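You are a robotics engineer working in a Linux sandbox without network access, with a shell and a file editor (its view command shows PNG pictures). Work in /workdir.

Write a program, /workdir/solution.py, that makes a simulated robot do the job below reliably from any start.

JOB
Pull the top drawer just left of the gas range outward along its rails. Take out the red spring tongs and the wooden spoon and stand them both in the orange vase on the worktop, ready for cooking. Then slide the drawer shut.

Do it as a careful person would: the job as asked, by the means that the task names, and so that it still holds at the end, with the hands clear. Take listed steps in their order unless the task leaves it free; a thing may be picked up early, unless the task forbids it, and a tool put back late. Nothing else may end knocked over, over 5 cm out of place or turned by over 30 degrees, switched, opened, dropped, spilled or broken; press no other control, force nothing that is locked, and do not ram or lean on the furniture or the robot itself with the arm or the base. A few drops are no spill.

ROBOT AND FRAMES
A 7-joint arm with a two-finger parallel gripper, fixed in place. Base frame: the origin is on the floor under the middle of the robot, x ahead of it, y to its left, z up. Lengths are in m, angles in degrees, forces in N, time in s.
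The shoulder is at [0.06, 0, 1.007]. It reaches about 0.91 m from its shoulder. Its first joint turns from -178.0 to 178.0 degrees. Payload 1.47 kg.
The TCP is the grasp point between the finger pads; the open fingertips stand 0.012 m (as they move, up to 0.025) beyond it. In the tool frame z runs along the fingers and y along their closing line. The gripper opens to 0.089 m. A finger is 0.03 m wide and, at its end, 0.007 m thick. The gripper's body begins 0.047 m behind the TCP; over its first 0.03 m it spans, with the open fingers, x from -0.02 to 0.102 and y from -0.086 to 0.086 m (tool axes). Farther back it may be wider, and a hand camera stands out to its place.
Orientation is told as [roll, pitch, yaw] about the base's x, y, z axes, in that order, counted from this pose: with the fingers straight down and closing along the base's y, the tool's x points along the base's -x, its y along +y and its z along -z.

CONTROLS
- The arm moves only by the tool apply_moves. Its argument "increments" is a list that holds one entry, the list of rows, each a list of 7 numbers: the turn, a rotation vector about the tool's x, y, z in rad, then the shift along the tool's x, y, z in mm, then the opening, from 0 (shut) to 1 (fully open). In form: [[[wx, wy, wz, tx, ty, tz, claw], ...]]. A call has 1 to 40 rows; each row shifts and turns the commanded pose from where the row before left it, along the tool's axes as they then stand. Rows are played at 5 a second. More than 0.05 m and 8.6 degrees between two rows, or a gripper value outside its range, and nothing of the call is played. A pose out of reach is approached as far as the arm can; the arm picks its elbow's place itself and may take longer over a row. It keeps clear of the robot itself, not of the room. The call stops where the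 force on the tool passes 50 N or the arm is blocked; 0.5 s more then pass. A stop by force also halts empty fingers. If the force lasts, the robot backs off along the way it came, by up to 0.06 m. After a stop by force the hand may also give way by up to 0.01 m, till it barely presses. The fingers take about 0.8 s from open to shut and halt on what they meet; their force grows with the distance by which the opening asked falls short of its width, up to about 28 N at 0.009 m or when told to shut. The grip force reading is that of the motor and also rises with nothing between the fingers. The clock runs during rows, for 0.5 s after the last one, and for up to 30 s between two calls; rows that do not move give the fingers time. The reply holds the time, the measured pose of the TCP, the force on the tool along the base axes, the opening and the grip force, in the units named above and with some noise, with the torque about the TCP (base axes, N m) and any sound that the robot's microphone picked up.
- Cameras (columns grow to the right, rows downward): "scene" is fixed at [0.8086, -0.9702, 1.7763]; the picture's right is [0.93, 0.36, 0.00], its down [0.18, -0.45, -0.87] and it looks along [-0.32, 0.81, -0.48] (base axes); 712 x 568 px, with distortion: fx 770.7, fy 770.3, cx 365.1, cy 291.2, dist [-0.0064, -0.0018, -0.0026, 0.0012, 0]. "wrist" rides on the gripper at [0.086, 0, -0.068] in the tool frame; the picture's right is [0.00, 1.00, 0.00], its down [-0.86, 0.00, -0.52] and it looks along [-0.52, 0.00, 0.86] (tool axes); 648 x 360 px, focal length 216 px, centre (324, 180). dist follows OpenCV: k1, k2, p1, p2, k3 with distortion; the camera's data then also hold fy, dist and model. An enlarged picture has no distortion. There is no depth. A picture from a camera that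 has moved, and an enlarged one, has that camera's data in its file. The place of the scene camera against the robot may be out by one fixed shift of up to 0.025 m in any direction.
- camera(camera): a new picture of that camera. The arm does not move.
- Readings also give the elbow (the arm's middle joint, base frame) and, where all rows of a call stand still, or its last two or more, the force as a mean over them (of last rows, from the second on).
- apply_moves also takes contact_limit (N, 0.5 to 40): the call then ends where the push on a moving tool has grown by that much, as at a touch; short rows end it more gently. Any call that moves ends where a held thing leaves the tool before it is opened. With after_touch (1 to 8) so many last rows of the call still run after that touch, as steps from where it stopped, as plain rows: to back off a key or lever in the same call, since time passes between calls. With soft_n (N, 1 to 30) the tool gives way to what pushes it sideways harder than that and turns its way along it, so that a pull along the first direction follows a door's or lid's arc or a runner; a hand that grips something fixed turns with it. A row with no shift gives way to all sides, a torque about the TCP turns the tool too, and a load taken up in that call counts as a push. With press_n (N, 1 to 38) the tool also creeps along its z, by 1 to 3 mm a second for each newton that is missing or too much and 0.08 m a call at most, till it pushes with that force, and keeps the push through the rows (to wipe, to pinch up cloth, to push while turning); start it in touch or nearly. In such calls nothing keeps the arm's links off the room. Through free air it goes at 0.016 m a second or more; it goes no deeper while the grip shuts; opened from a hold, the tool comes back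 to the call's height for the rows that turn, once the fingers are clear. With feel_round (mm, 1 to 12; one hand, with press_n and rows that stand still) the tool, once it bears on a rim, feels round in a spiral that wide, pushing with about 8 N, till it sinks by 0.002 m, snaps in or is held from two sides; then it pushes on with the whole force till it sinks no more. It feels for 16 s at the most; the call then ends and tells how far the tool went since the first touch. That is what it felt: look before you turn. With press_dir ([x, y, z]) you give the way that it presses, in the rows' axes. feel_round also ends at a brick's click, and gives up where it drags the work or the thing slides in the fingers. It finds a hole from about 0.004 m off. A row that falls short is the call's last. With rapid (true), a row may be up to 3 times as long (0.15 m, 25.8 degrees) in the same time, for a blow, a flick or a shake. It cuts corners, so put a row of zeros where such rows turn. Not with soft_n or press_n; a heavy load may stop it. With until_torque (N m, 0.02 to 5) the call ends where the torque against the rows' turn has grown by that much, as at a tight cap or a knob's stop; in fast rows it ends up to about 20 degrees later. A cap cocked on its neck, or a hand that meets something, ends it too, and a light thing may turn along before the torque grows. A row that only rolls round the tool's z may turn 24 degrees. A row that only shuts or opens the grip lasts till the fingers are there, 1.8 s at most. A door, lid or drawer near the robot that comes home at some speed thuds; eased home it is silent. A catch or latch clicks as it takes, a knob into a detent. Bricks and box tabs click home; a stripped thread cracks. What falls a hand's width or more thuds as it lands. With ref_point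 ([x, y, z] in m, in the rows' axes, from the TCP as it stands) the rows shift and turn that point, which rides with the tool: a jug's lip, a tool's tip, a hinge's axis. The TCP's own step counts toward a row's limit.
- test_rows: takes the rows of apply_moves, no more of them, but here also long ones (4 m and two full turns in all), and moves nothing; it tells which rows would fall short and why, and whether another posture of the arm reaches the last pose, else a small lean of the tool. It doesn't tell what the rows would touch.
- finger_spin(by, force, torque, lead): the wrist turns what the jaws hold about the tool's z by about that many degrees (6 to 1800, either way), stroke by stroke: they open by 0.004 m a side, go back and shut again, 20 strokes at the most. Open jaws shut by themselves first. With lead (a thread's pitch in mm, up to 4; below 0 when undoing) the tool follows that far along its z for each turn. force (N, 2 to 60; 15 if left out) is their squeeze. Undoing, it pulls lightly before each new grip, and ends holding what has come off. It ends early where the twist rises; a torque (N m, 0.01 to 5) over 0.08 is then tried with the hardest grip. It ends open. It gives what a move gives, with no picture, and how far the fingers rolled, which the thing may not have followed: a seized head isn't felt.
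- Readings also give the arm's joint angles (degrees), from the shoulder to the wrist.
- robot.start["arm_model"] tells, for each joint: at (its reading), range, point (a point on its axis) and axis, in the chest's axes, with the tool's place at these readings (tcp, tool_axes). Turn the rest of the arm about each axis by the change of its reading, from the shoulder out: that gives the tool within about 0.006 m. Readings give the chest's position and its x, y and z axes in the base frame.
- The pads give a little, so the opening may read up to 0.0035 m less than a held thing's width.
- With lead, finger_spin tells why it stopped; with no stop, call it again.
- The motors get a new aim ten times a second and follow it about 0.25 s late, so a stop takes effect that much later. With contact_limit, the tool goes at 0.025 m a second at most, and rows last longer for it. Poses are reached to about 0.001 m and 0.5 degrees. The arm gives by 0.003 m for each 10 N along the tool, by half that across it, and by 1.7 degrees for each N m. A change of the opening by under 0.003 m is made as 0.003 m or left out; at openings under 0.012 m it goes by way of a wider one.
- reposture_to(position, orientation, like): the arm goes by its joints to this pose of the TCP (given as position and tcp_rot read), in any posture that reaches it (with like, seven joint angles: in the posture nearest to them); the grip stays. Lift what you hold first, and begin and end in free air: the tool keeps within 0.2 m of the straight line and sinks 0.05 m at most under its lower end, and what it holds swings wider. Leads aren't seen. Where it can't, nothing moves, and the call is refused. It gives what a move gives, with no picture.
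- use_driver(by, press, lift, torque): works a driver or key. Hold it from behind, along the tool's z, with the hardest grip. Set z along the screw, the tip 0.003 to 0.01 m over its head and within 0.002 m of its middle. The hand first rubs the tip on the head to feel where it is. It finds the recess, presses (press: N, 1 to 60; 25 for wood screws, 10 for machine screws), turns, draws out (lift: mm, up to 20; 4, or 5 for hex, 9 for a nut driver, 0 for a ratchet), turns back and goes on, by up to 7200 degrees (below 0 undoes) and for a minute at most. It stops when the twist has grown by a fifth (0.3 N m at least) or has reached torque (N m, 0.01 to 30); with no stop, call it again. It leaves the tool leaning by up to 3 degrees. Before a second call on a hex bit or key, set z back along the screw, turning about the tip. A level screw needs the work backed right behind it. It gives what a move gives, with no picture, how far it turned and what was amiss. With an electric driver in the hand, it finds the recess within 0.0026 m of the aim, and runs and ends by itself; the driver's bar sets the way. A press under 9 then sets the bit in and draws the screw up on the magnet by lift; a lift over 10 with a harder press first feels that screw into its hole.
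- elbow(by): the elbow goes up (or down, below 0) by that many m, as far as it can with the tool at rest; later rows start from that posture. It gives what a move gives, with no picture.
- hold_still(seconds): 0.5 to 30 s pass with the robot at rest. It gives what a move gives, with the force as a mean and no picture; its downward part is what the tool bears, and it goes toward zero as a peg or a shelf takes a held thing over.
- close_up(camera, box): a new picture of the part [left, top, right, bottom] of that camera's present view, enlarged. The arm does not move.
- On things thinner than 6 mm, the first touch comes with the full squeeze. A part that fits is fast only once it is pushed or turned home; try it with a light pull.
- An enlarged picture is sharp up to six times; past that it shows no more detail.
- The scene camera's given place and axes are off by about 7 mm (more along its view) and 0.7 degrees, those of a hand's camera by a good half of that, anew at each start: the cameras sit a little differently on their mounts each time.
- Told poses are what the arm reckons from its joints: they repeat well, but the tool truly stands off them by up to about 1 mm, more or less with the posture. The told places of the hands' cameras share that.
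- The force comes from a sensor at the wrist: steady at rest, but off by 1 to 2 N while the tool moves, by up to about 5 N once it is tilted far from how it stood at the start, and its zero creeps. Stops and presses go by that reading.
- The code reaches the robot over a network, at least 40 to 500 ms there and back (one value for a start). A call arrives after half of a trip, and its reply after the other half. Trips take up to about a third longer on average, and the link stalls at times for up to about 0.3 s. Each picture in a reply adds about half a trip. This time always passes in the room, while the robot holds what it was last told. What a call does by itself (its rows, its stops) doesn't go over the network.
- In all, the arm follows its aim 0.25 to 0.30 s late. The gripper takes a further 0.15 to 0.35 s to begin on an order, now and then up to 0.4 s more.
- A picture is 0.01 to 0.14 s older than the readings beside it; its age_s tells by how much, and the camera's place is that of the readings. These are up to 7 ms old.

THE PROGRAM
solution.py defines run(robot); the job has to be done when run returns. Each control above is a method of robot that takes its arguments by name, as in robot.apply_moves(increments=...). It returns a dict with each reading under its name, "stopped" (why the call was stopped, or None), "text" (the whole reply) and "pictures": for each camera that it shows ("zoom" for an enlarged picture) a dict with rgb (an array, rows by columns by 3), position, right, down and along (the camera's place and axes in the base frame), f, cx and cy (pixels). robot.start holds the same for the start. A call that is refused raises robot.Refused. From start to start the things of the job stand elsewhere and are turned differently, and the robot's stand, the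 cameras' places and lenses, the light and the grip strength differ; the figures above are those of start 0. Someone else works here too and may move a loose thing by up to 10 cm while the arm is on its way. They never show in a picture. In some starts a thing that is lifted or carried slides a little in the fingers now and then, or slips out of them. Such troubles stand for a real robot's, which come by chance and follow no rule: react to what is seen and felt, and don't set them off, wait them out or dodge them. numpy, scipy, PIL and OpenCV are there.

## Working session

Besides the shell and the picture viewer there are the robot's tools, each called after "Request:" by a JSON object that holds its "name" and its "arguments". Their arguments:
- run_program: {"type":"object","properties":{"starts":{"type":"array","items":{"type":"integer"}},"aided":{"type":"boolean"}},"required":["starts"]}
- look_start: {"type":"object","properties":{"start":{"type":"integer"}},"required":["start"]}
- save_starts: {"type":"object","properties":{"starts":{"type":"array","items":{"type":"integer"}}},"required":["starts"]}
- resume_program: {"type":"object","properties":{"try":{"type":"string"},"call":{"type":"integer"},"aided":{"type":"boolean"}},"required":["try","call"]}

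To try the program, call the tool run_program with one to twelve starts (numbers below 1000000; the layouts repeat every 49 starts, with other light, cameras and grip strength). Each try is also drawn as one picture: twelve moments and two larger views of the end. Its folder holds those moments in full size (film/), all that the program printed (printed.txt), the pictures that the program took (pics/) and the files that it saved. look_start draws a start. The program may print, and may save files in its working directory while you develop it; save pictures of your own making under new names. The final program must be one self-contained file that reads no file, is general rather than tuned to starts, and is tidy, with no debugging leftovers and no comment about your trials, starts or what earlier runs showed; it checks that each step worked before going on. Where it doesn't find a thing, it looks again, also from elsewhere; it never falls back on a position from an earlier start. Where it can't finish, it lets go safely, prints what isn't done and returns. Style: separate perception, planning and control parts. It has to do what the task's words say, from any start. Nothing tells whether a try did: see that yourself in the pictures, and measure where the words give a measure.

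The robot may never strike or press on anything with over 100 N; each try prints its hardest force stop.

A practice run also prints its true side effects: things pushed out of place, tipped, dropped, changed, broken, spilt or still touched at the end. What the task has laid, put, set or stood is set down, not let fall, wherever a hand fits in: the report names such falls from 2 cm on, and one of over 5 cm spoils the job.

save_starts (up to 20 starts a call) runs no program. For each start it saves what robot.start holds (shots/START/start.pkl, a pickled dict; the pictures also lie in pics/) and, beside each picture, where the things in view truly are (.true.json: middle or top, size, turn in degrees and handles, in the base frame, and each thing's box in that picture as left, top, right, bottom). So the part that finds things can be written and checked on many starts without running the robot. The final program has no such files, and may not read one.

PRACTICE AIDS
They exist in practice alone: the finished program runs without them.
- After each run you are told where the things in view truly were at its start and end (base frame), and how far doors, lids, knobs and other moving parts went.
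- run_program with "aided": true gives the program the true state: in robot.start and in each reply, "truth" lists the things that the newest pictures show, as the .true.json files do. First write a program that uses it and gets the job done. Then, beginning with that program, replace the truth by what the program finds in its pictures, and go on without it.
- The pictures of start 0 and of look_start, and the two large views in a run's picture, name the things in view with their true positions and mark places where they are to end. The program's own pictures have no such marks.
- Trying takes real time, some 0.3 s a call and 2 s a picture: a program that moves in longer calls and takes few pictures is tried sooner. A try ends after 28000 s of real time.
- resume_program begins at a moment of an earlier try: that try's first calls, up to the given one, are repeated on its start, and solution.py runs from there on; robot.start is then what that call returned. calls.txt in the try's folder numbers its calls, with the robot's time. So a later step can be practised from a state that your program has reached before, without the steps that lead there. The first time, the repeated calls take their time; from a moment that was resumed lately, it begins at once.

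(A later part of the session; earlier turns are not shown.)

```bash
cd /workdir; cat src/34_things.py src/40_motion.py
```

```text
# ======================================================================
# Perception: the utensils
# ======================================================================

class Looks:
    """How a utensil is told in a picture.

    Its coloured parts are strips of ribs (x, y, z, half the width, half the height) and ends (x, y, z, way outward,
    weight). The colour is a function of the logarithms of red, green and blue that is higher on it than around it,
    by about the step.
    """

    def __init__(self, strips, ends, colour, step):
        self.ribs, self.ends = np.vstack(strips), np.array(ends, float)
        self.slopes = np.vstack([np.gradient(strip, strip[:, 0], axis=0) for strip in strips])
        self.colour, self.step = colour, step


def strip(x, half_width, half_height, y=0.0, z=0.0):
    return np.column_stack(np.broadcast_arrays(x, y, z, half_width, half_height))


def oval(x, middle, half_length):
    return np.sqrt(1 - ((x - middle) / half_length) ** 2)


def spoon_looks():
    handle, bowl = np.arange(0.012, 0.21, 0.008), np.arange(0.224, 0.295, 0.007)
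    radius = 0.0064 - 0.0078 * handle
    return Looks([strip(handle, radius, radius), strip(bowl, 0.024 * oval(bowl, 0.257, 0.042), 0.005, z=0.003)],
                 [(0.0, 0, 0, -1, 4), (0.299, 0, 0.004, 1, 3)],
                 lambda red, green, blue: red - (green + blue) / 2 - 3 * ramp(red - green, 0.8, 1.3), 0.15)


def tongs_looks():
    arm, paddle = np.arange(0.05, 0.18, 0.009), np.arange(0.236, 0.275, 0.006)
    strips = [strip(x, 0.002, half_height, side * tongs_spread(x)) for side in (-1, 1)
              for x, half_height in ((arm, 0.0095), (paddle, 0.015 * oval(paddle, 0.258, 0.028)))]
    ends = [(x, side * tongs_spread(x), 0, way, 1.5) for x, way in ((0.184, 1), (0.228, -1), (0.28, 1)) for side in (-1, 1)]
    return Looks(strips + [strip([0.006, 0.0225], [0.007, 0.008], [0.003, 0.009])], ends + [(0.0, 0, 0, -1, 3)],
                 lambda red, green, blue: red - green, 0.45)


def turner_looks():
    return Looks([strip(np.arange(0.015, 0.12, 0.008), 0.010, 0.008), strip(np.arange(0.13, 0.225, 0.012), 0.0045, 0.003),
                  strip(np.arange(0.25, 0.32, 0.008), 0.036, 0.002)],
                 [(-0.002, 0, 0, -1, 4), (0.326, 0, 0, 1, 2)], lambda red, green, blue: blue - 1.5 * red, 0.35)


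LOOKS = {SPOON.name: spoon_looks(), TONGS.name: tongs_looks(), TURNER.name: turner_looks()}


def rib_spans(ribs, eye):
    """The direction across each rib as it is seen from the eye, and half its width that way."""
    across = unit(np.cross(eye - ribs[:, :3], [1, 0, 0]))
    return across, np.linalg.norm(across[..., 1:] * ribs[:, 3:], axis=-1, keepdims=True)


class Sighting(NamedTuple):
    """A utensil's pose, with the weight of its marks that show clearly and of those that could."""
    pose: Pose
    clear: float
    shown: float

    @property
    def sure(self):
        return self.clear > max(0.45 * self.shown, 8)

    @property
    def merit(self):
        return self.clear - 0.55 * self.shown


class Matcher:
    """Fits poses of one kind of utensil to pictures. A posing is a function that makes poses of rows of numbers."""

    def __init__(self, kind, views):
        self.kind, self.looks, self.views = kind, LOOKS[kind.name], views
        self.images = [self.looks.colour(*view.logs) for view in views]

    def _marks(self, view, image, p, R, slack):
        """For each pose, the weight of the ribs and ends that show clearly, and the weight of those that could."""
        ribs, ends = self.looks.ribs, self.looks.ends
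        eye = np.einsum("ni,nij->nj", view.camera.p - p, R)[:, None]
        centres, (across, half) = ribs[:, :3], rib_spans(ribs, eye)
        slack = max(slack, 1.2 * np.linalg.norm(eye[0, 0] - centres.mean(0)) / view.focal[0])
        pairs = [[centres + side * across * np.maximum(half - slack, 0), centres + side * across * (half + slack)]
                 for side in (-1, 1)]
        tips, outward = ends[:, :3], 1.3 * slack * np.outer(ends[:, 3], [1, 0, 0])
        pairs.append([np.broadcast_to(tips + sign * outward, (len(p), *tips.shape)) for sign in (-1, 1)])
        flanks = np.stack([np.concatenate(part, 1) for part in zip(*pairs)], 1)
        steps, shown = contrast(view, image, flanks @ R.transpose(0, 2, 1)[:, None] + p[:, None, None])
        left, right, tip = np.split(np.tanh(steps / self.looks.step), [len(ribs), 2 * len(ribs)], 1)
        left_shown, right_shown, tip_shown = np.split(shown, [len(ribs), 2 * len(ribs)], 1)
        squareness = 1 - unit(eye - np.vstack([centres, tips]))[..., 0] ** 2
        weights = squareness * np.hstack([2.0 * (left_shown & right_shown), ends[:, 4] * tip_shown])
        clear = np.hstack([np.minimum(left, right) + 0.25 * np.abs(left - right), tip])
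        return (weights * clear).sum(1), weights.sum(1)

    def evidence(self, p, R, slack, shifts=None):
        shifts = np.zeros((len(self.views), 3)) if shifts is None else shifts
        return np.sum([self._marks(view, image, p + shift, R, slack)
                       for view, image, shift in zip(self.views, self.images, shifts)], 0)

    def sighting(self, posing, numbers, shifts=None):
        p, R = posing(numbers[None])
        return Sighting(Pose(p[0], R[0]), *map(float, self.evidence(p, R, 0.003, shifts)[:, 0]))

    def fit(self, posing, spans, steps, doubt=1.0, reach=2):
        """The numbers within the spans that fit best, found on grids."""
        spans, steps, best, usual = np.array(spans), np.array(steps), np.zeros(len(spans)), 0.5

        def score(numbers, slack):
            clear, shown = self.evidence(*posing(numbers), slack)
            return clear - usual * shown - doubt * ((numbers / spans) ** 2).sum(1)

        for slack, span, step in ((0.003, spans, steps), (0.0012, reach ** 2 * steps / 2, steps / 2)):
            best = best + search(lambda changes: score(best + changes, slack), span, step, 2)[0]
            clear, shown = self.evidence(*posing(best[None]), 0.0012)
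            usual = 0.85 * clear[0] / max(shown[0], 1)
        return best

    def _edges(self, view, image, pose, reach):
        """Points of the outline in the utensil's frame, each with the plane through the camera in which it shows.

        A plane is given by its normal, which is the longer the more exactly the edge can be told.
        """
        looks, eye = self.looks, pose.to_local(view.camera.p)
        here, next_to = (np.vstack([ribs[:, :3] + side * np.multiply(*rib_spans(ribs, eye)) for side in (-1, 1)])
                         for ribs in (looks.ribs, looks.ribs + 0.001 * looks.slopes))
        across = rib_spans(looks.ribs, eye)[0]
        points = np.vstack([here, looks.ends[:, :3]])
        tangents = np.vstack([next_to - here, np.cross(looks.ends[:, :3] - eye, [1, 0, 0])])
        outward = np.vstack([-across, across, np.outer(looks.ends[:, 3], [2, 0, 0])])
        pixel = np.linalg.norm(eye - points, axis=1) / view.focal[0]
        offsets = np.linspace(-reach, reach, 41)
        tried = points[:, None] + offsets[:, None] * outward[:, None]
        flank = (np.maximum(pixel, 0.0004)[:, None] * outward)[:, None]
        steps, shown = contrast(view, image, pose.to_base(np.stack([tried - flank, tried + flank], 1)))
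        best = np.argmax(steps * (1 - 0.3 * (offsets / reach) ** 2), 1)
        normals = unit(np.cross(tried[np.arange(len(points)), best] - eye, tangents))
        clarity = ramp(steps.max(1) / looks.step, 0.25, 0.8) * shown.all(1)
        return points, normals @ pose.R.T * (clarity / np.hypot(0.0007, 0.7 * pixel))[:, None]

    def refine(self, posing, numbers, doubts):
        """The Sighting that the edges near the outline make of the numbers, each expected within its doubt of zero.

        Each camera is allowed to be a little off its place, too.
        """
        doubts = np.concatenate([doubts, np.repeat([view.doubt for view in self.views], 3)])
        count, state = len(numbers), np.pad(numbers, (0, 3 * len(self.views)))

        def poses(state):
            p, R = posing(state[None, :count])
            return [Pose(p[0] + shift, R[0]) for shift in state[count:].reshape(-1, 3)]

        def misses(state, edges):
            parts = [np.arcsinh(((pose.to_base(points) - view.camera.p) * normals).sum(1))
                     for view, pose, (points, normals) in zip(self.views, poses(state), edges)]
            return np.concatenate(parts + [state / doubts])

        for reach, doubted in ((0.004, 1.5), (0.003, 0.5), (0.002, 0)):
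            edges = [self._edges(view, image, pose, reach + doubted * view.doubt)
                     for view, image, pose in zip(self.views, self.images, poses(state))]
            state = least_squares(misses, state, x_scale=doubts, ftol=1e-3, args=(edges,)).x
        return self.sighting(posing, state[:count], state[count:].reshape(-1, 3))


def fit_lying(matcher, thing, span, place=None):
    """A lying utensil's pose near the one given, which may shift by the span and turn about a place along it."""
    pivot = np.array([thing.kind.length / 2 if place is None else place, 0, 0])

    def posing(numbers):
        R = turn(numbers[:, 2:] * UP) @ thing.pose.R
        return thing.pose.to_base(pivot + np.pad(numbers[:, :2], ((0, 0), (0, 1)))) - R @ pivot, R

    return matcher.sighting(posing, matcher.fit(posing, [3 * span, span, 6 * span], [0.004, 0.002, 0.016]))


def ridge_marks(maps, shift, step):
    """From -1 to 1, how far each cell of the maps stands out from the two that lie the shift away; 0 where unseen."""
    marks = 0
    for values, shown in maps:
        sides = np.maximum(np.roll(values, shift, (0, 1)), np.roll(values, -shift, (0, 1)))
        raised = cv2.dilate(ramp(values - sides, 0, step).astype(np.float32), np.ones((3, 3)))
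        marks = marks + (2 * raised - 1) * (shown & np.roll(shown, shift, (0, 1)) & np.roll(shown, -shift, (0, 1)))
    return marks


def find_lying(views, kind, kitchen, support):
    """The surest Sighting of a utensil that lies on the drawer's floor or on the worktop, or None."""
    if support == "floor":
        level, low, high = TRAY_FLOOR_Z, (TRAY_U - kitchen.pull, -TRAY_HALF), (0.56 - kitchen.pull, TRAY_HALF)
    else:
        level, low, high = WORKTOP_Z, (-0.1, WORKTOP_END_V - 0.1), (0.62, 0.5)
    cell, matcher = 0.002, Matcher(kind, views)
    cells = np.stack(np.meshgrid(*(np.arange(first - 0.02, last + 0.02, cell) for first, last in zip(low, high))), -1)
    points = kitchen.frame.to_base(np.pad(cells, ((0, 0), (0, 0), (0, 1)), constant_values=level + kind.rest))
    maps = [view.sample(image, points) for view, image in zip(views, matcher.images)]
    ribs = matcher.looks.ribs[matcher.looks.ribs[:, 3] <= 0.01]
    spots = np.vstack([ribs[:, :2], [(-0.012, 0), (-0.02, 0), (-0.028, 0)]]) - (kind.length / 2, 0)
    weights = np.concatenate([np.ones(len(ribs)), np.full(3, -0.5)])
    flank, reach = max(np.median(ribs[:, 3]) + 0.005, 0.01), int((kind.length / 2 + 0.035) / cell)
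    guesses = []
    for angle in np.radians(np.arange(0, 360, 3)):
        axes = turn(angle * UP)[:2, :2]
        marks = ridge_marks(maps, np.round(axes[::-1, 1] * flank / cell).astype(int), matcher.looks.step)
        kernel = np.zeros((2 * reach + 1,) * 2, np.float32)
        columns, rows = np.round(spots @ axes.T / cell).astype(int).T + reach
        np.add.at(kernel, (rows, columns), weights)
        room = np.abs(axes[:, 0]) * (kind.length / 2 - 0.012)
        fits = ((cells > low + room) & (cells < high - room)).all(-1)
        scores = np.where(fits, cv2.filter2D(marks, -1, kernel, borderType=cv2.BORDER_CONSTANT), 0)
        best = np.unravel_index(np.argmax(scores), scores.shape)
        guesses.append((scores[best], angle, points[best]))
    peaks = [guess for before, guess, after in zip(guesses[-1:] + guesses, guesses, guesses[1:] + guesses)
             if guess[0] >= max(before[0], after[0], 2)]
    sightings = [fit_lying(matcher, Thing.lying(kind, middle, kitchen.angle + angle, level), 0.008)
                 for _, angle, middle in sorted(peaks, key=lambda guess: -guess[0])[:5]]
    return max((sighting for sighting in sightings if sighting.sure), key=lambda sighting: sighting.merit, default=None)


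def fit_held(views, kind, tool, held):
    """The Sighting of a utensil that may have slid along the pads, or swivelled between them, since it was gripped."""
    pinch = np.array([0.0, 0.0, held.to_base([np.dot(-held.p, held.R[:, 0]), 0, 0])[2]])
    axis = held.R[:, 0]

    def posing(numbers):
        slide, sink, swivel, aside, skew, roll = np.pad(numbers, ((0, 0), (0, 6 - numbers.shape[1]))).T[..., None]
        turns = turn(swivel * [0, 1, 0]) @ turn(skew * held.R[:, 2] + roll * axis)
        p = pinch + sink * UP + aside * [0, 1, 0] + (turns @ (held.p + slide * axis - pinch)[..., None])[..., 0]
        return tool.to_base(p), tool.R @ turns @ held.R

    guesses = [np.zeros(3)] + [Matcher(kind, [view]).fit(posing, [0.06, 0.009, 0.5], [0.005, 0.003, 0.025], 4.0) for view in views]
    matcher, doubts = Matcher(kind, views), [0.015, 0.0015, 0.1, 0.0005, 0.02, 0.02 if kind is TONGS else 0.15]
    sightings = [matcher.refine(posing, np.pad(guess, (0, 3)), doubts) for guess in guesses]
    expected = tool.to_base(held.p)
    return max(sightings, key=lambda sighting: sighting.merit - 60 * np.linalg.norm(sighting.pose.p - expected))


def disc(radius, step):
    """Points of a square grid that lie within the radius."""
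    cells = np.arange(-radius // step, radius // step + 2) * step
    return [(x, y) for x, y in product(cells, cells) if np.hypot(x, y) <= radius]


def standing_poses(vase, numbers):
    """Poses of a utensil in the vase, from its offsets at the neck and at the foot, its foot's rise and its roll."""
    neck = np.column_stack([vase[:2] + numbers[:, :2], np.full(len(numbers), VASE_NECK_Z)])
    foot = np.column_stack([vase[:2] + numbers[:, 2:4], VASE_FLOOR_Z + numbers[:, 4]])
    axis = unit(neck - foot)
    side = unit(np.cross(axis, [1, 0, 0]))
    return foot, turn(numbers[:, 5:] * axis) @ np.stack([axis, side, np.cross(axis, side)], -1)


def find_standing(views, kind, vase):
    """The Sighting of a utensil that stands in the vase, or None."""
    matcher = Matcher(kind, views)
    rolls = np.radians(np.arange(0, 180, 30 if kind is SPOON else 12))
    trials = np.array([(*neck, *foot, rise, roll) for neck, foot, rise, roll
                       in product(disc(kind.prop + 0.003, 0.006), disc(0.033, 0.009), (0.0, 0.025), rolls)])
    clear, shown = np.concatenate([matcher.evidence(*standing_poses(vase, part), 0.006)
                                   for part in np.array_split(trials, len(trials) // 400)], 1)
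    steps = np.array([0.003, 0.003, 0.005, 0.005, 0.008, 0.1])
    posing = partial(standing_poses, vase)
    doubts = [kind.prop / 2, kind.prop / 2, 0.02, 0.02, 0.01, 10]
    sightings = [matcher.refine(posing, trial + matcher.fit(lambda numbers: posing(trial + numbers), steps, steps, 0.1, 1), doubts)
                 for trial in trials[np.argsort(0.3 * shown - clear)[:4]]]
    return max((sighting for sighting in sightings if sighting.sure), key=lambda sighting: sighting.merit, default=None)


def find_each(kinds, views, find):
    """The utensils, by name, that the function finds; the tongs' pixels are left out for those after them."""
    things = {}
    for kind in kinds:
        sighting = find(views, kind)
        if sighting:
            things[kind.name] = Thing(kind, sighting.pose)
            for view in views if kind is TONGS else ():
                view.cover_tongs(sighting.pose)
    return things


# ======================================================================
# Planning: clear postures and ways
# ======================================================================

ARM_CLEARANCE = 0.012
JOINT_MARGIN = np.radians(7)


class Visit(NamedTuple):
    """The tool's way from free air to a place and away again, with the arm's postures along both."""
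    postures: np.ndarray
    way_in: list
    way_out: list
    cost: float

    @property
    def first(self):
        return self.postures[0]

    @property
    def last(self):
        return self.postures[-1]


class Motion:
    """Finds postures and ways that keep the arm, the hand and its load clear of everything."""

    def __init__(self, arm, kitchen, scene_camera):
        self.arm, self.kitchen, self.scene_camera = arm, kitchen, scene_camera
        self.random = np.random.default_rng(0)

    def hand_gaps(self, p, R, shape, pull=None, ignore=()):
        """Clearance of a shape that rides with the tool, for each of the tool's poses."""
        points = shape[:, :3] @ R.transpose(0, 2, 1) + p[:, None]
        return (self.kitchen.gaps(points, pull, ignore) - shape[:, 3]).min(1)

    def path_gap(self, path, shape, pull=None, ignore=()):
        return self.hand_gaps(*stacked(path), shape, pull, ignore).min()

    def arm_gaps(self, q, shape, pull=None):
        """Clearance of the links from the room, and of the links and the hand from the robot itself."""
        arm = self.arm
        centres, p, R = arm.shape_at(q)
        link, radii = arm.link_of, arm.radii
        hand = shape[:, :3] @ R.transpose(0, 2, 1) + p[:, None]
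        moving = link >= 2
        room = (self.kitchen.gaps(centres[:, moving], pull) - radii[moving]).min(1)
        points = np.concatenate([centres[:, moving], hand], 1)
        sizes = np.concatenate([radii[moving], shape[:, 3]])
        stand = np.minimum(box_gaps(points, STAND_BOXES), sphere_gaps(points, MAST[:, :3], MAST[:, 3]))
        gaps = [room, (stand - sizes).min(1)]
        for outer, inner in ((link >= 3, link == 0), (link >= 5, link <= 2)):
            gaps.append((sphere_gaps(centres[:, outer], centres[:, inner], radii[inner]) - radii[outer]).min(1))
        gaps.append((sphere_gaps(hand, centres[:, link <= 4], radii[link <= 4]) - shape[:, 3]).min(1))
        gaps.append((sphere_gaps(hand, centres[:, link == 5], radii[link == 5]) - shape[:, 3]).min(1) + 0.02)
        return np.min(gaps, 0)

    def postures(self, p, R, count):
        """Several postures for each of the poses, with the index of the pose that each one reaches."""
        index = np.repeat(np.arange(len(p)), count)
        wrist = p - 0.25 * R[:, :, 2] - self.arm.shoulder
        seeds = self.random.uniform(-1, 1, (len(index), 7)) * [1.5, 0.8, 1.5, 0.5, 2.6, 1.2, 2.4]
        seeds += [0, 0, 0, 1.9, 0, 0.7, 0]
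        seeds[:, 0] += np.arctan2(wrist[:, 1], wrist[:, 0])[index]
        seeds = np.clip(seeds, *self.arm.limits.T)
        q, arrived = self.arm.solve(p[index], R[index], seeds, 25, JOINT_MARGIN * 1.5)
        return q[arrived], index[arrived]

    def follow(self, q, p, R, shape, pull=None, margin=JOINT_MARGIN):
        """Postures along tool paths, and each step's clearance (negative where the arm cannot follow)."""
        postures, kept = self.arm.track(p, R, q)
        kept = np.logical_and.accumulate(kept & (self.arm.margin(postures) > margin), 1)
        gaps = np.full(kept.shape, -1.0)
        if kept.any():
            pulls = None if pull is None else np.broadcast_to(pull, kept.shape)[kept]
            gaps[kept] = self.arm_gaps(postures[kept], shape, pulls)
        return postures, gaps

    def can_follow(self, q, path, shape):
        """Whether the arm, from the posture that it truly has, can take the tool along the path."""
        p, R = stacked([subdivide([self.arm.pose_at(q), *path])])
        return self.follow(q[None], p, R, shape, margin=JOINT_MARGIN / 4)[1].min() > ARM_CLEARANCE / 3

    def hidden_share(self, q, shape, points):
        """For each posture, how many of the points the robot hides from the scene camera."""
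        centres, p, R = self.arm.shape_at(q)
        centres = np.concatenate([centres, shape[:, :3] @ R.transpose(0, 2, 1) + p[:, None]], 1) - self.scene_camera
        radii, rays = np.concatenate([self.arm.radii, shape[:, 3]]), points - self.scene_camera
        along = centres @ unit(rays).T
        blocked = (centres ** 2).sum(-1, keepdims=True) - along ** 2 < radii[:, None] ** 2
        return (blocked & (along < np.linalg.norm(rays, axis=1))).any(1).mean(-1)

    def options(self, paths, shape, pull=None, count=16):
        """Ways for the arm to follow tool paths of equal length: path index, postures and clearances."""
        p, R = stacked(paths)
        q, index = self.postures(p[:, 0], R[:, 0], count)
        if len(q) == 0:
            return index, np.zeros((0, p.shape[1], 7)), np.zeros((0, p.shape[1]))
        pulls = None if pull is None else np.broadcast_to(pull, p.shape[:2])[index]
        return (index, *self.follow(q, p[index], R[index], shape, pulls))

    def strain(self, postures, gaps):
        """A cost for tight clearances, joints near their limits and fast swings along a path."""
        swing = np.abs(np.diff(postures, axis=1, prepend=postures[:, :1])).max((1, 2))
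        return (40 * np.maximum(0.045 - gaps.min(1), 0)
                + 3 * np.maximum(0.45 - self.arm.margin(postures).min(1), 0)
                + 4 * np.maximum(swing - 0.2, 0)
                + 0.5 * np.maximum(np.abs(postures[..., 1]).max(1) - 1.0, 0))

    def visits(self, ways_in, ways_out, shape_in, shape_out, costs, count):
        """The cheapest ways for the arm to come in along a path and leave along its partner."""
        index, postures, gaps = self.options(ways_in, shape_in, count=count)
        good = gaps.min(1, initial=1) > ARM_CLEARANCE
        if not good.any():
            return []
        index, postures, gaps = index[good], postures[good], gaps[good]
        p, R = stacked(ways_out)
        leaving, leaving_gaps = self.follow(postures[:, -1], p[index], R[index], shape_out)
        postures = np.concatenate([postures, leaving], 1)
        total = np.asarray(costs)[index] + self.strain(postures, np.concatenate([gaps, leaving_gaps], 1))
        return [Visit(postures[k], ways_in[index[k]], ways_out[index[k]], total[k])
                for k in np.argsort(total) if leaving_gaps[k].min() > ARM_CLEARANCE]

    def free(self, q, shape, clearance):
        """Whether each posture is clear enough to pass through."""
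        p, R = self.arm.tool_at(q)
        return (self.hand_gaps(p, R, shape) > clearance) & (self.arm_gaps(q, shape) > ARM_CLEARANCE)

    def route(self, start, goal, shape, clearance=0.02):
        """Corner postures of a clear way through the joints, or None."""
        ends = np.array([start, goal])
        end_gaps = self.hand_gaps(*self.arm.tool_at(ends), shape)
        end_arm_gaps = self.arm_gaps(ends, shape)

        def clear(first, second):
            q = np.linspace(first, second, int(np.abs(second - first).max() / 0.04) + 2)
            slack = 0.04 * np.abs(q[:, None] - ends).max(2) - 0.002
            hand_needs = np.minimum(clearance, (end_gaps + slack).min(1))
            arm_needs = np.minimum(ARM_CLEARANCE + 0.008, (end_arm_gaps + slack).min(1))
            for part in (slice(2, None, 5), slice(None)):
                if len(q[part]) and not (
                        (self.hand_gaps(*self.arm.tool_at(q[part]), shape) > hand_needs[part]).all()
                        and (self.arm_gaps(q[part], shape) > arm_needs[part]).all()):
                    return False
            return True

        if clear(start, goal):
            return [start, goal]
        corners = self._grow_trees(start, goal, shape, clearance, clear)
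        if corners is None:
            return None
        for _ in range(25):
            i, j = sorted(self.random.choice(len(corners) - 1, 2, replace=len(corners) < 3))
            first = corners[i] + self.random.random() * (corners[i + 1] - corners[i])
            second = corners[j] + self.random.random() * (corners[j + 1] - corners[j])
            if i < j and clear(first, second):
                corners = corners[:i + 1] + [first, second] + corners[j + 1:]
        way = [0]
        while way[-1] < len(corners) - 1:
            way.append(next(j for j in range(len(corners) - 1, way[-1], -1)
                            if j == way[-1] + 1 or clear(corners[way[-1]], corners[j])))
        return [corners[i] for i in way]

    def _grow_trees(self, start, goal, shape, clearance, clear):
        """Joins two postures by growing a tree of clear moves from each."""
        low, high = (self.arm.limits + [JOINT_MARGIN, -JOINT_MARGIN]).T
        shares = self.random.random((900, 1))
        spread = np.linspace(0.25, 1.2, 900)[:, None]
        samples = np.clip(start + shares * (goal - start) + spread * self.random.normal(size=(900, 7)), low, high)
        samples = samples[self.free(samples, shape, clearance) & (self.arm.tool_at(samples)[0][:, 2] > 0.8)]
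        trees = [[[start]], [[goal]]]
        for number, sample in enumerate(samples[:250]):
            side = number % 2
            branch = min(trees[side], key=lambda way: np.linalg.norm(way[-1] - sample))
            reach = sample - branch[-1]
            node = branch[-1] + reach * min(1, 0.8 / np.abs(reach).max())
            if not clear(branch[-1], node):
                continue
            trees[side].append(branch + [node])
            other = min(trees[1 - side], key=lambda way: np.linalg.norm(way[-1] - node))
            if clear(node, other[-1]):
                way = branch + [node] + other[::-1]
                return way[::-1] if side else way
        return None
```

```bash
cd /workdir; cat src/42_views.py src/45_drawer_plans.py src/60_control.py
```

```text
def plan_view(motion, now, eyes, points, width):
    """A way to a posture in which the hand camera shows the points from one of the places, or None."""
    shape, aim_axes = hand_shape(width), tool_axes([-0.36, 0, 1], [1, 0, 0])
    poses, costs = [], []
    for rank, eye in enumerate(eyes):
        sight = tool_axes(points.mean(0) - eye, [1, 0.01, 0.02])
        for roll in np.radians(np.arange(0, 360, 30)):
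            axes = sight @ turn(roll * UP) @ aim_axes.T
            pose = Pose(eye - axes @ CAMERA_PLACE, axes)
            if motion.path_gap([pose], shape) > 0.03:
                poses.append([pose])
                costs.append(8 * (1 - shown_share(pose, points, width)) + 0.1 * rank)
    if not poses:
        return None
    index, postures, gaps = motion.options(poses, shape, count=8)
    if len(index) == 0:
        return None
    costs = (np.array(costs)[index] + motion.strain(postures, gaps)
             + 0.25 * np.linalg.norm(postures[:, 0] - now, axis=1))
    for k in [k for k in np.argsort(costs) if gaps[k, 0] > ARM_CLEARANCE + 0.008][:4]:
        way = motion.route(now, postures[k, 0], shape)
        if way:
            return way
    return None


# A lookout is a list of places for the hand camera and a list of points for it to show, in the kitchen's axes.

def corner_lookouts(kitchen):
    """Over the worktop's corner by the range, with the vase in sight."""
    points = [(0, -0.2, WORKTOP_Z), (0, 0.25, WORKTOP_Z), (0.35, -0.2, WORKTOP_Z), (0, 0, WORKTOP_Z),
              kitchen.frame.to_local(kitchen.vase + 0.08 * UP)]
    return [([(u + back, v + aside, z + rise) for back in (0, -0.04) for rise in (0, 0.05) for aside in (0, -0.07, 0.07)], points)
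            for u, v, z in ((0.09, 0, 1.27), (0.09, -0.05, 1.24), (0.07, 0.06, 1.22), (0.1, 0, 1.3))]


def drawer_lookouts(kitchen):
    """Over the open drawer, then from its front under the worktop, then from its sides."""
    front = FRONT_U[0] - kitchen.pull
    whole = list(product((front + 0.035, 0.03), (-0.16, 0, 0.16), [TRAY_FLOOR_Z])) + [(front, 0, FRONT_TOP_Z)]
    deep = list(product((-0.05, 0.2), (-0.16, 0, 0.16), [TRAY_FLOOR_Z]))
    return [([(front / 2 - 0.02, v, z) for z in (1.04, 1.09) for v in (0, -0.04, 0.04)], whole),
            ([(max(front, -0.18), v, z) for z in (0.95, 0.98, 1.02) for v in (0, -0.05, 0.05)], deep),
            *(([(front / 2, side * v, z) for z in (1.04, 1.09) for v in (0.1, 0.06)], whole) for side in (-1, 1))]


def worktop_lookouts(kitchen, expected):
    """Over the place where a utensil is expected, if any, then over each part of the worktop."""
    middles = [kitchen.frame.to_local(expected.ends.mean(0))[:2]] if expected else []
    return [([(u - back, v, z) for back in (0, 0.08, 0.16) for z in (1.22, 1.28)],
             list(product((u - 0.15, u, u + 0.15), (v - 0.15, v, v + 0.15), [WORKTOP_Z])))
            for u, v in middles + [(0.15, -0.05), (0.15, 0.2), (0.35, 0.05)]]


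def vase_lookouts(kitchen, shoulder):
    """Beside the vase, toward the robot and to either side of that."""
    vase, toward = kitchen.frame.to_local(kitchen.vase), unit((shoulder - kitchen.vase) * [1, 1, 0]) @ kitchen.frame.R
    points = [vase + (0, 0, height) for height in (0.05, 0.17, 0.24, 0.3)]
    return [([vase + turn(np.radians(bearing + aside) * UP) @ toward * distance + 0.3 * UP
              for distance in (0.26, 0.32) for aside in (0, -15, 15)], points) for bearing in (0, -40, 40)]


# ======================================================================
# Planning: the drawer
# ======================================================================

BAR_OPENING = 0.036
FRONT_OPENING = 0.046


class Slide(NamedTuple):
    """A grip on the drawer, the posture to approach it from and how far it slides the drawer."""
    posture: np.ndarray
    grip: Pose
    opening: float
    goal: float


def widest_pull(kitchen, spare):
    """How far the drawer can come out before it nears the robot's stand."""
    pulls = np.arange(0, DRAWER_TRAVEL, 0.002)
    board = [(FRONT_U[0], v, 0.73) for v in np.linspace(-FRONT_HALF, FRONT_HALF, 107)]
    bar = [(-BAR_RADIUS, v, BAR_Z) for v in np.linspace(-BAR_HALF, BAR_HALF, 20)]
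    points = kitchen.frame.to_base(board + bar) - pulls[:, None, None] * kitchen.u
    column = np.linalg.norm(points[..., :2] - ARM_COLUMN[:2], axis=-1) - ARM_COLUMN[2]
    gaps = np.minimum(box_gaps(points, STAND_BOXES), column).min(1)
    return pulls[np.logical_and.accumulate(gaps > spare)].max(initial=0)


def bar_grips(kitchen):
    """Grips on the handle of the shut drawer: tilted over the bar, square to it or at a slant."""
    grips = []
    for tilt, side in product(np.radians([42, 55, 70]), (-1, 1)):
        square = tool_axes(np.sin(tilt) * kitchen.u - np.cos(tilt) * UP, side * kitchen.v)
        for slant, along in ((0, -0.025), (0, 0.025), (20, 0), (-20, 0), (-40, 0)):
            place = kitchen.at(0, along, BAR_Z) - (0.009 if slant == 0 else 0.010) * square[:, 2]
            grips.append(Pose(place, square @ turn([0, np.radians(slant), 0])))
    return grips


def front_grips(kitchen):
    """Grips from above on the front board of the shut drawer."""
    return [Pose(kitchen.at(np.mean(FRONT_U), along, FRONT_TOP_Z - 0.002),
                 tool_axes(np.sin(lean) * kitchen.v - np.cos(lean) * UP, side * kitchen.v))
            for along in np.linspace(-0.16, 0.16, 5) for side in (-1, 1) for lean in np.radians([-25, 0, 25])]


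def plan_slide(motion, now, grips, opening, goal, touched):
    """Among the grips, the one that slides the drawer farthest toward the goal, or None."""
    kitchen, shape = motion.kitchen, hand_shape(opening)
    start = kitchen.pull
    pulls = np.linspace(start, goal, int(np.ceil(abs(goal - start) / 0.02)) + 1)
    backs = [0.07, 0.045, 0.02]
    all_pulls = np.concatenate([np.full(len(backs), start), pulls])
    paths = [[grip.shifted(-start * kitchen.u).backed(back) for back in backs]
             + [grip.shifted(-pull * kitchen.u) for pull in pulls] for grip in grips]
    index, postures, gaps = motion.options(paths, shape, all_pulls)
    hand = np.array([motion.hand_gaps(*stacked(path), shape, all_pulls, touched) for path in paths])
    good = np.logical_and.accumulate((gaps > ARM_CLEARANCE) & (hand[index] > 0.001), 1)
    best = None
    for last in range(len(all_pulls) - 1, len(backs), -1):
        chosen = np.flatnonzero(good[:, last])
        if len(chosen) == 0:
            continue
        leaving = [[paths[i][last].backed(back) for back in backs[::-1]] for i in index[chosen]]
        out, out_gaps = motion.follow(postures[chosen, last], *stacked(leaving), shape, all_pulls[last])
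        costs = (motion.strain(np.concatenate([postures[chosen, :last + 1], out], 1),
                               np.concatenate([gaps[chosen, :last + 1], out_gaps], 1))
                 + 0.1 * np.linalg.norm(postures[chosen, 0] - now, axis=1)
                 + 12 * abs(all_pulls[last] - goal) + 1e3 * (out_gaps.min(1) < ARM_CLEARANCE))
        k = int(np.argmin(costs))
        if costs[k] < 1e3 and (best is None or costs[k] < best[0]):
            best = costs[k], Slide(postures[chosen[k], 0], paths[index[chosen[k]]][len(backs)], opening, all_pulls[last])


# ======================================================================
# Control: the hand and the cameras
# ======================================================================

class Hand:
    """Moves the robot and keeps its latest readings."""

    def __init__(self, robot):
        self.robot, self.arm = robot, Arm(robot.start)
        self._note(robot.start)
        self.claw = float(np.clip(self.width / FULL_OPENING, 0, 1))

    def _note(self, reply):
        turned = Rotation.from_euler("xyz", reply["tcp_rot"], degrees=True).as_matrix()
        self.pose = Pose(np.array(reply["position"], float), turned @ FINGERS_DOWN)
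        self.q = np.radians(reply["joint angles"])
        self.width = round(float(reply["grip_width"]), 4)
        self.stopped = reply["stopped"]
        return not self.stopped

    def _play(self, rows, **options):
        return all(self._note(self.robot.apply_moves(increments=[rows[first:first + 40]], **options))
                   for first in range(0, len(rows), 40))

    @property
    def holding(self):
        return self.claw == 0 and self.width > 0.002

    def glide(self, poses, step=0.03, **options):
        """Straight moves of the tool through the poses; False if they were stopped or fell short."""
        path = subdivide([self.pose, *poses], step, 7.0)
        rows = [[*map(float, first.R.T @ turn_between(first.R, second.R)),
                 *map(float, 1000 * first.to_local(second.p)), self.claw]
                for first, second in zip(path, path[1:])]
        if self._play(rows, **options) and np.linalg.norm(self.pose.p - path[-1].p) > 0.012:
            self.stopped = "the arm fell short"
        return not self.stopped

    def shift(self, shift, **options):
        return self.glide([self.pose.shifted(shift)], **options)

    def set_width(self, width):
        self.claw = float(np.clip(width / FULL_OPENING, 0, 1))
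        return self._play([[0.0] * 6 + [self.claw]])

    def rest(self, seconds):
        self._note(self.robot.hold_still(seconds=seconds))

    def swing(self, corners):
        """Moves by the joints through the corner postures, in hops that stay near a straight line."""
        return all(self._hop(first, second) for first, second in zip(corners, corners[1:]))

    def _hop(self, first, second, depth=0):
        places = self.arm.tool_at(np.linspace(first, second, 11))[0]
        bulge = np.linalg.norm(places - np.linspace(places[0], places[-1], 11), axis=1).max()
        sink = min(places[0, 2], places[-1, 2]) - places[:, 2].min()
        if bulge < 0.08 and sink < 0.025 and np.abs(second - first).max() < 1.6:
            goal = self.arm.pose_at(second)
            with warnings.catch_warnings():
                warnings.simplefilter("ignore")
                angles = Rotation.from_matrix(goal.R @ FINGERS_DOWN).as_euler("xyz", degrees=True)
            try:
                return self._note(self.robot.reposture_to(
                    position=goal.p.tolist(), orientation=angles.tolist(), like=np.degrees(second).tolist()))
            except self.robot.Refused as refusal:
                self.stopped = str(refusal)
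                if depth >= 3:
                    return False
        middle = (first + second) / 2
        return self._hop(first, middle, depth + 1) and self._hop(middle, second, depth + 1)


class Cameras:
    """Takes pictures, with each camera put where it truly is and the robot's own body marked in them."""

    def __init__(self, robot, hand):
        self.robot, self.hand = robot, hand
        self.wrist_error, self.scene_offset = np.zeros(4), np.zeros(3)
        self.finger_views = []
        self.told_scene = View(robot.start["pictures"]["scene"])

    def _picture(self, camera):
        return self.robot.camera(camera=camera)["pictures"][camera]

    def _links(self):
        arm = self.hand.arm
        return np.column_stack([arm.shape_at(self.hand.q[None])[0][0], arm.radii])

    def calibrate_wrist(self):
        """Measures how the hand camera sits on its mount; False while the fingers have not shown clearly."""
        self.finger_views.append(View(self._picture("wrist"), self.hand.pose, self.hand.width))
        self.wrist_error, clarity = hand_camera_error(self.finger_views)
        return clarity >= 30

    def wrist(self):
        view = View(self._picture("wrist"), self.hand.pose, self.hand.width)
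        view.correct(self.wrist_error)
        view.cover_hand()
        view.cover_spheres(np.vstack([self._links()[self.hand.arm.link_of < 5], MAST]))
        return view

    def scene(self, vase=None):
        """The scene camera's view; with the vase's place, a close-up of that and the space above it."""
        if vase is None:
            view = View(self._picture("scene"))
        else:
            middle, depth = self.told_scene.project(vase + 0.18 * UP - self.scene_offset)
            reach = 0.3 * self.told_scene.focal / depth
            box = np.clip([middle - reach, middle + reach], 0, self.told_scene.size)
            view = View(self.robot.close_up(camera="scene", box=[int(edge) for edge in box.ravel()])["pictures"]["zoom"])
        view.camera = view.camera.shifted(self.scene_offset)
        view.cover_spheres(np.vstack([self._links(), self.hand.pose.place(hand_shape(self.hand.width)), MAST]))
        return view
```

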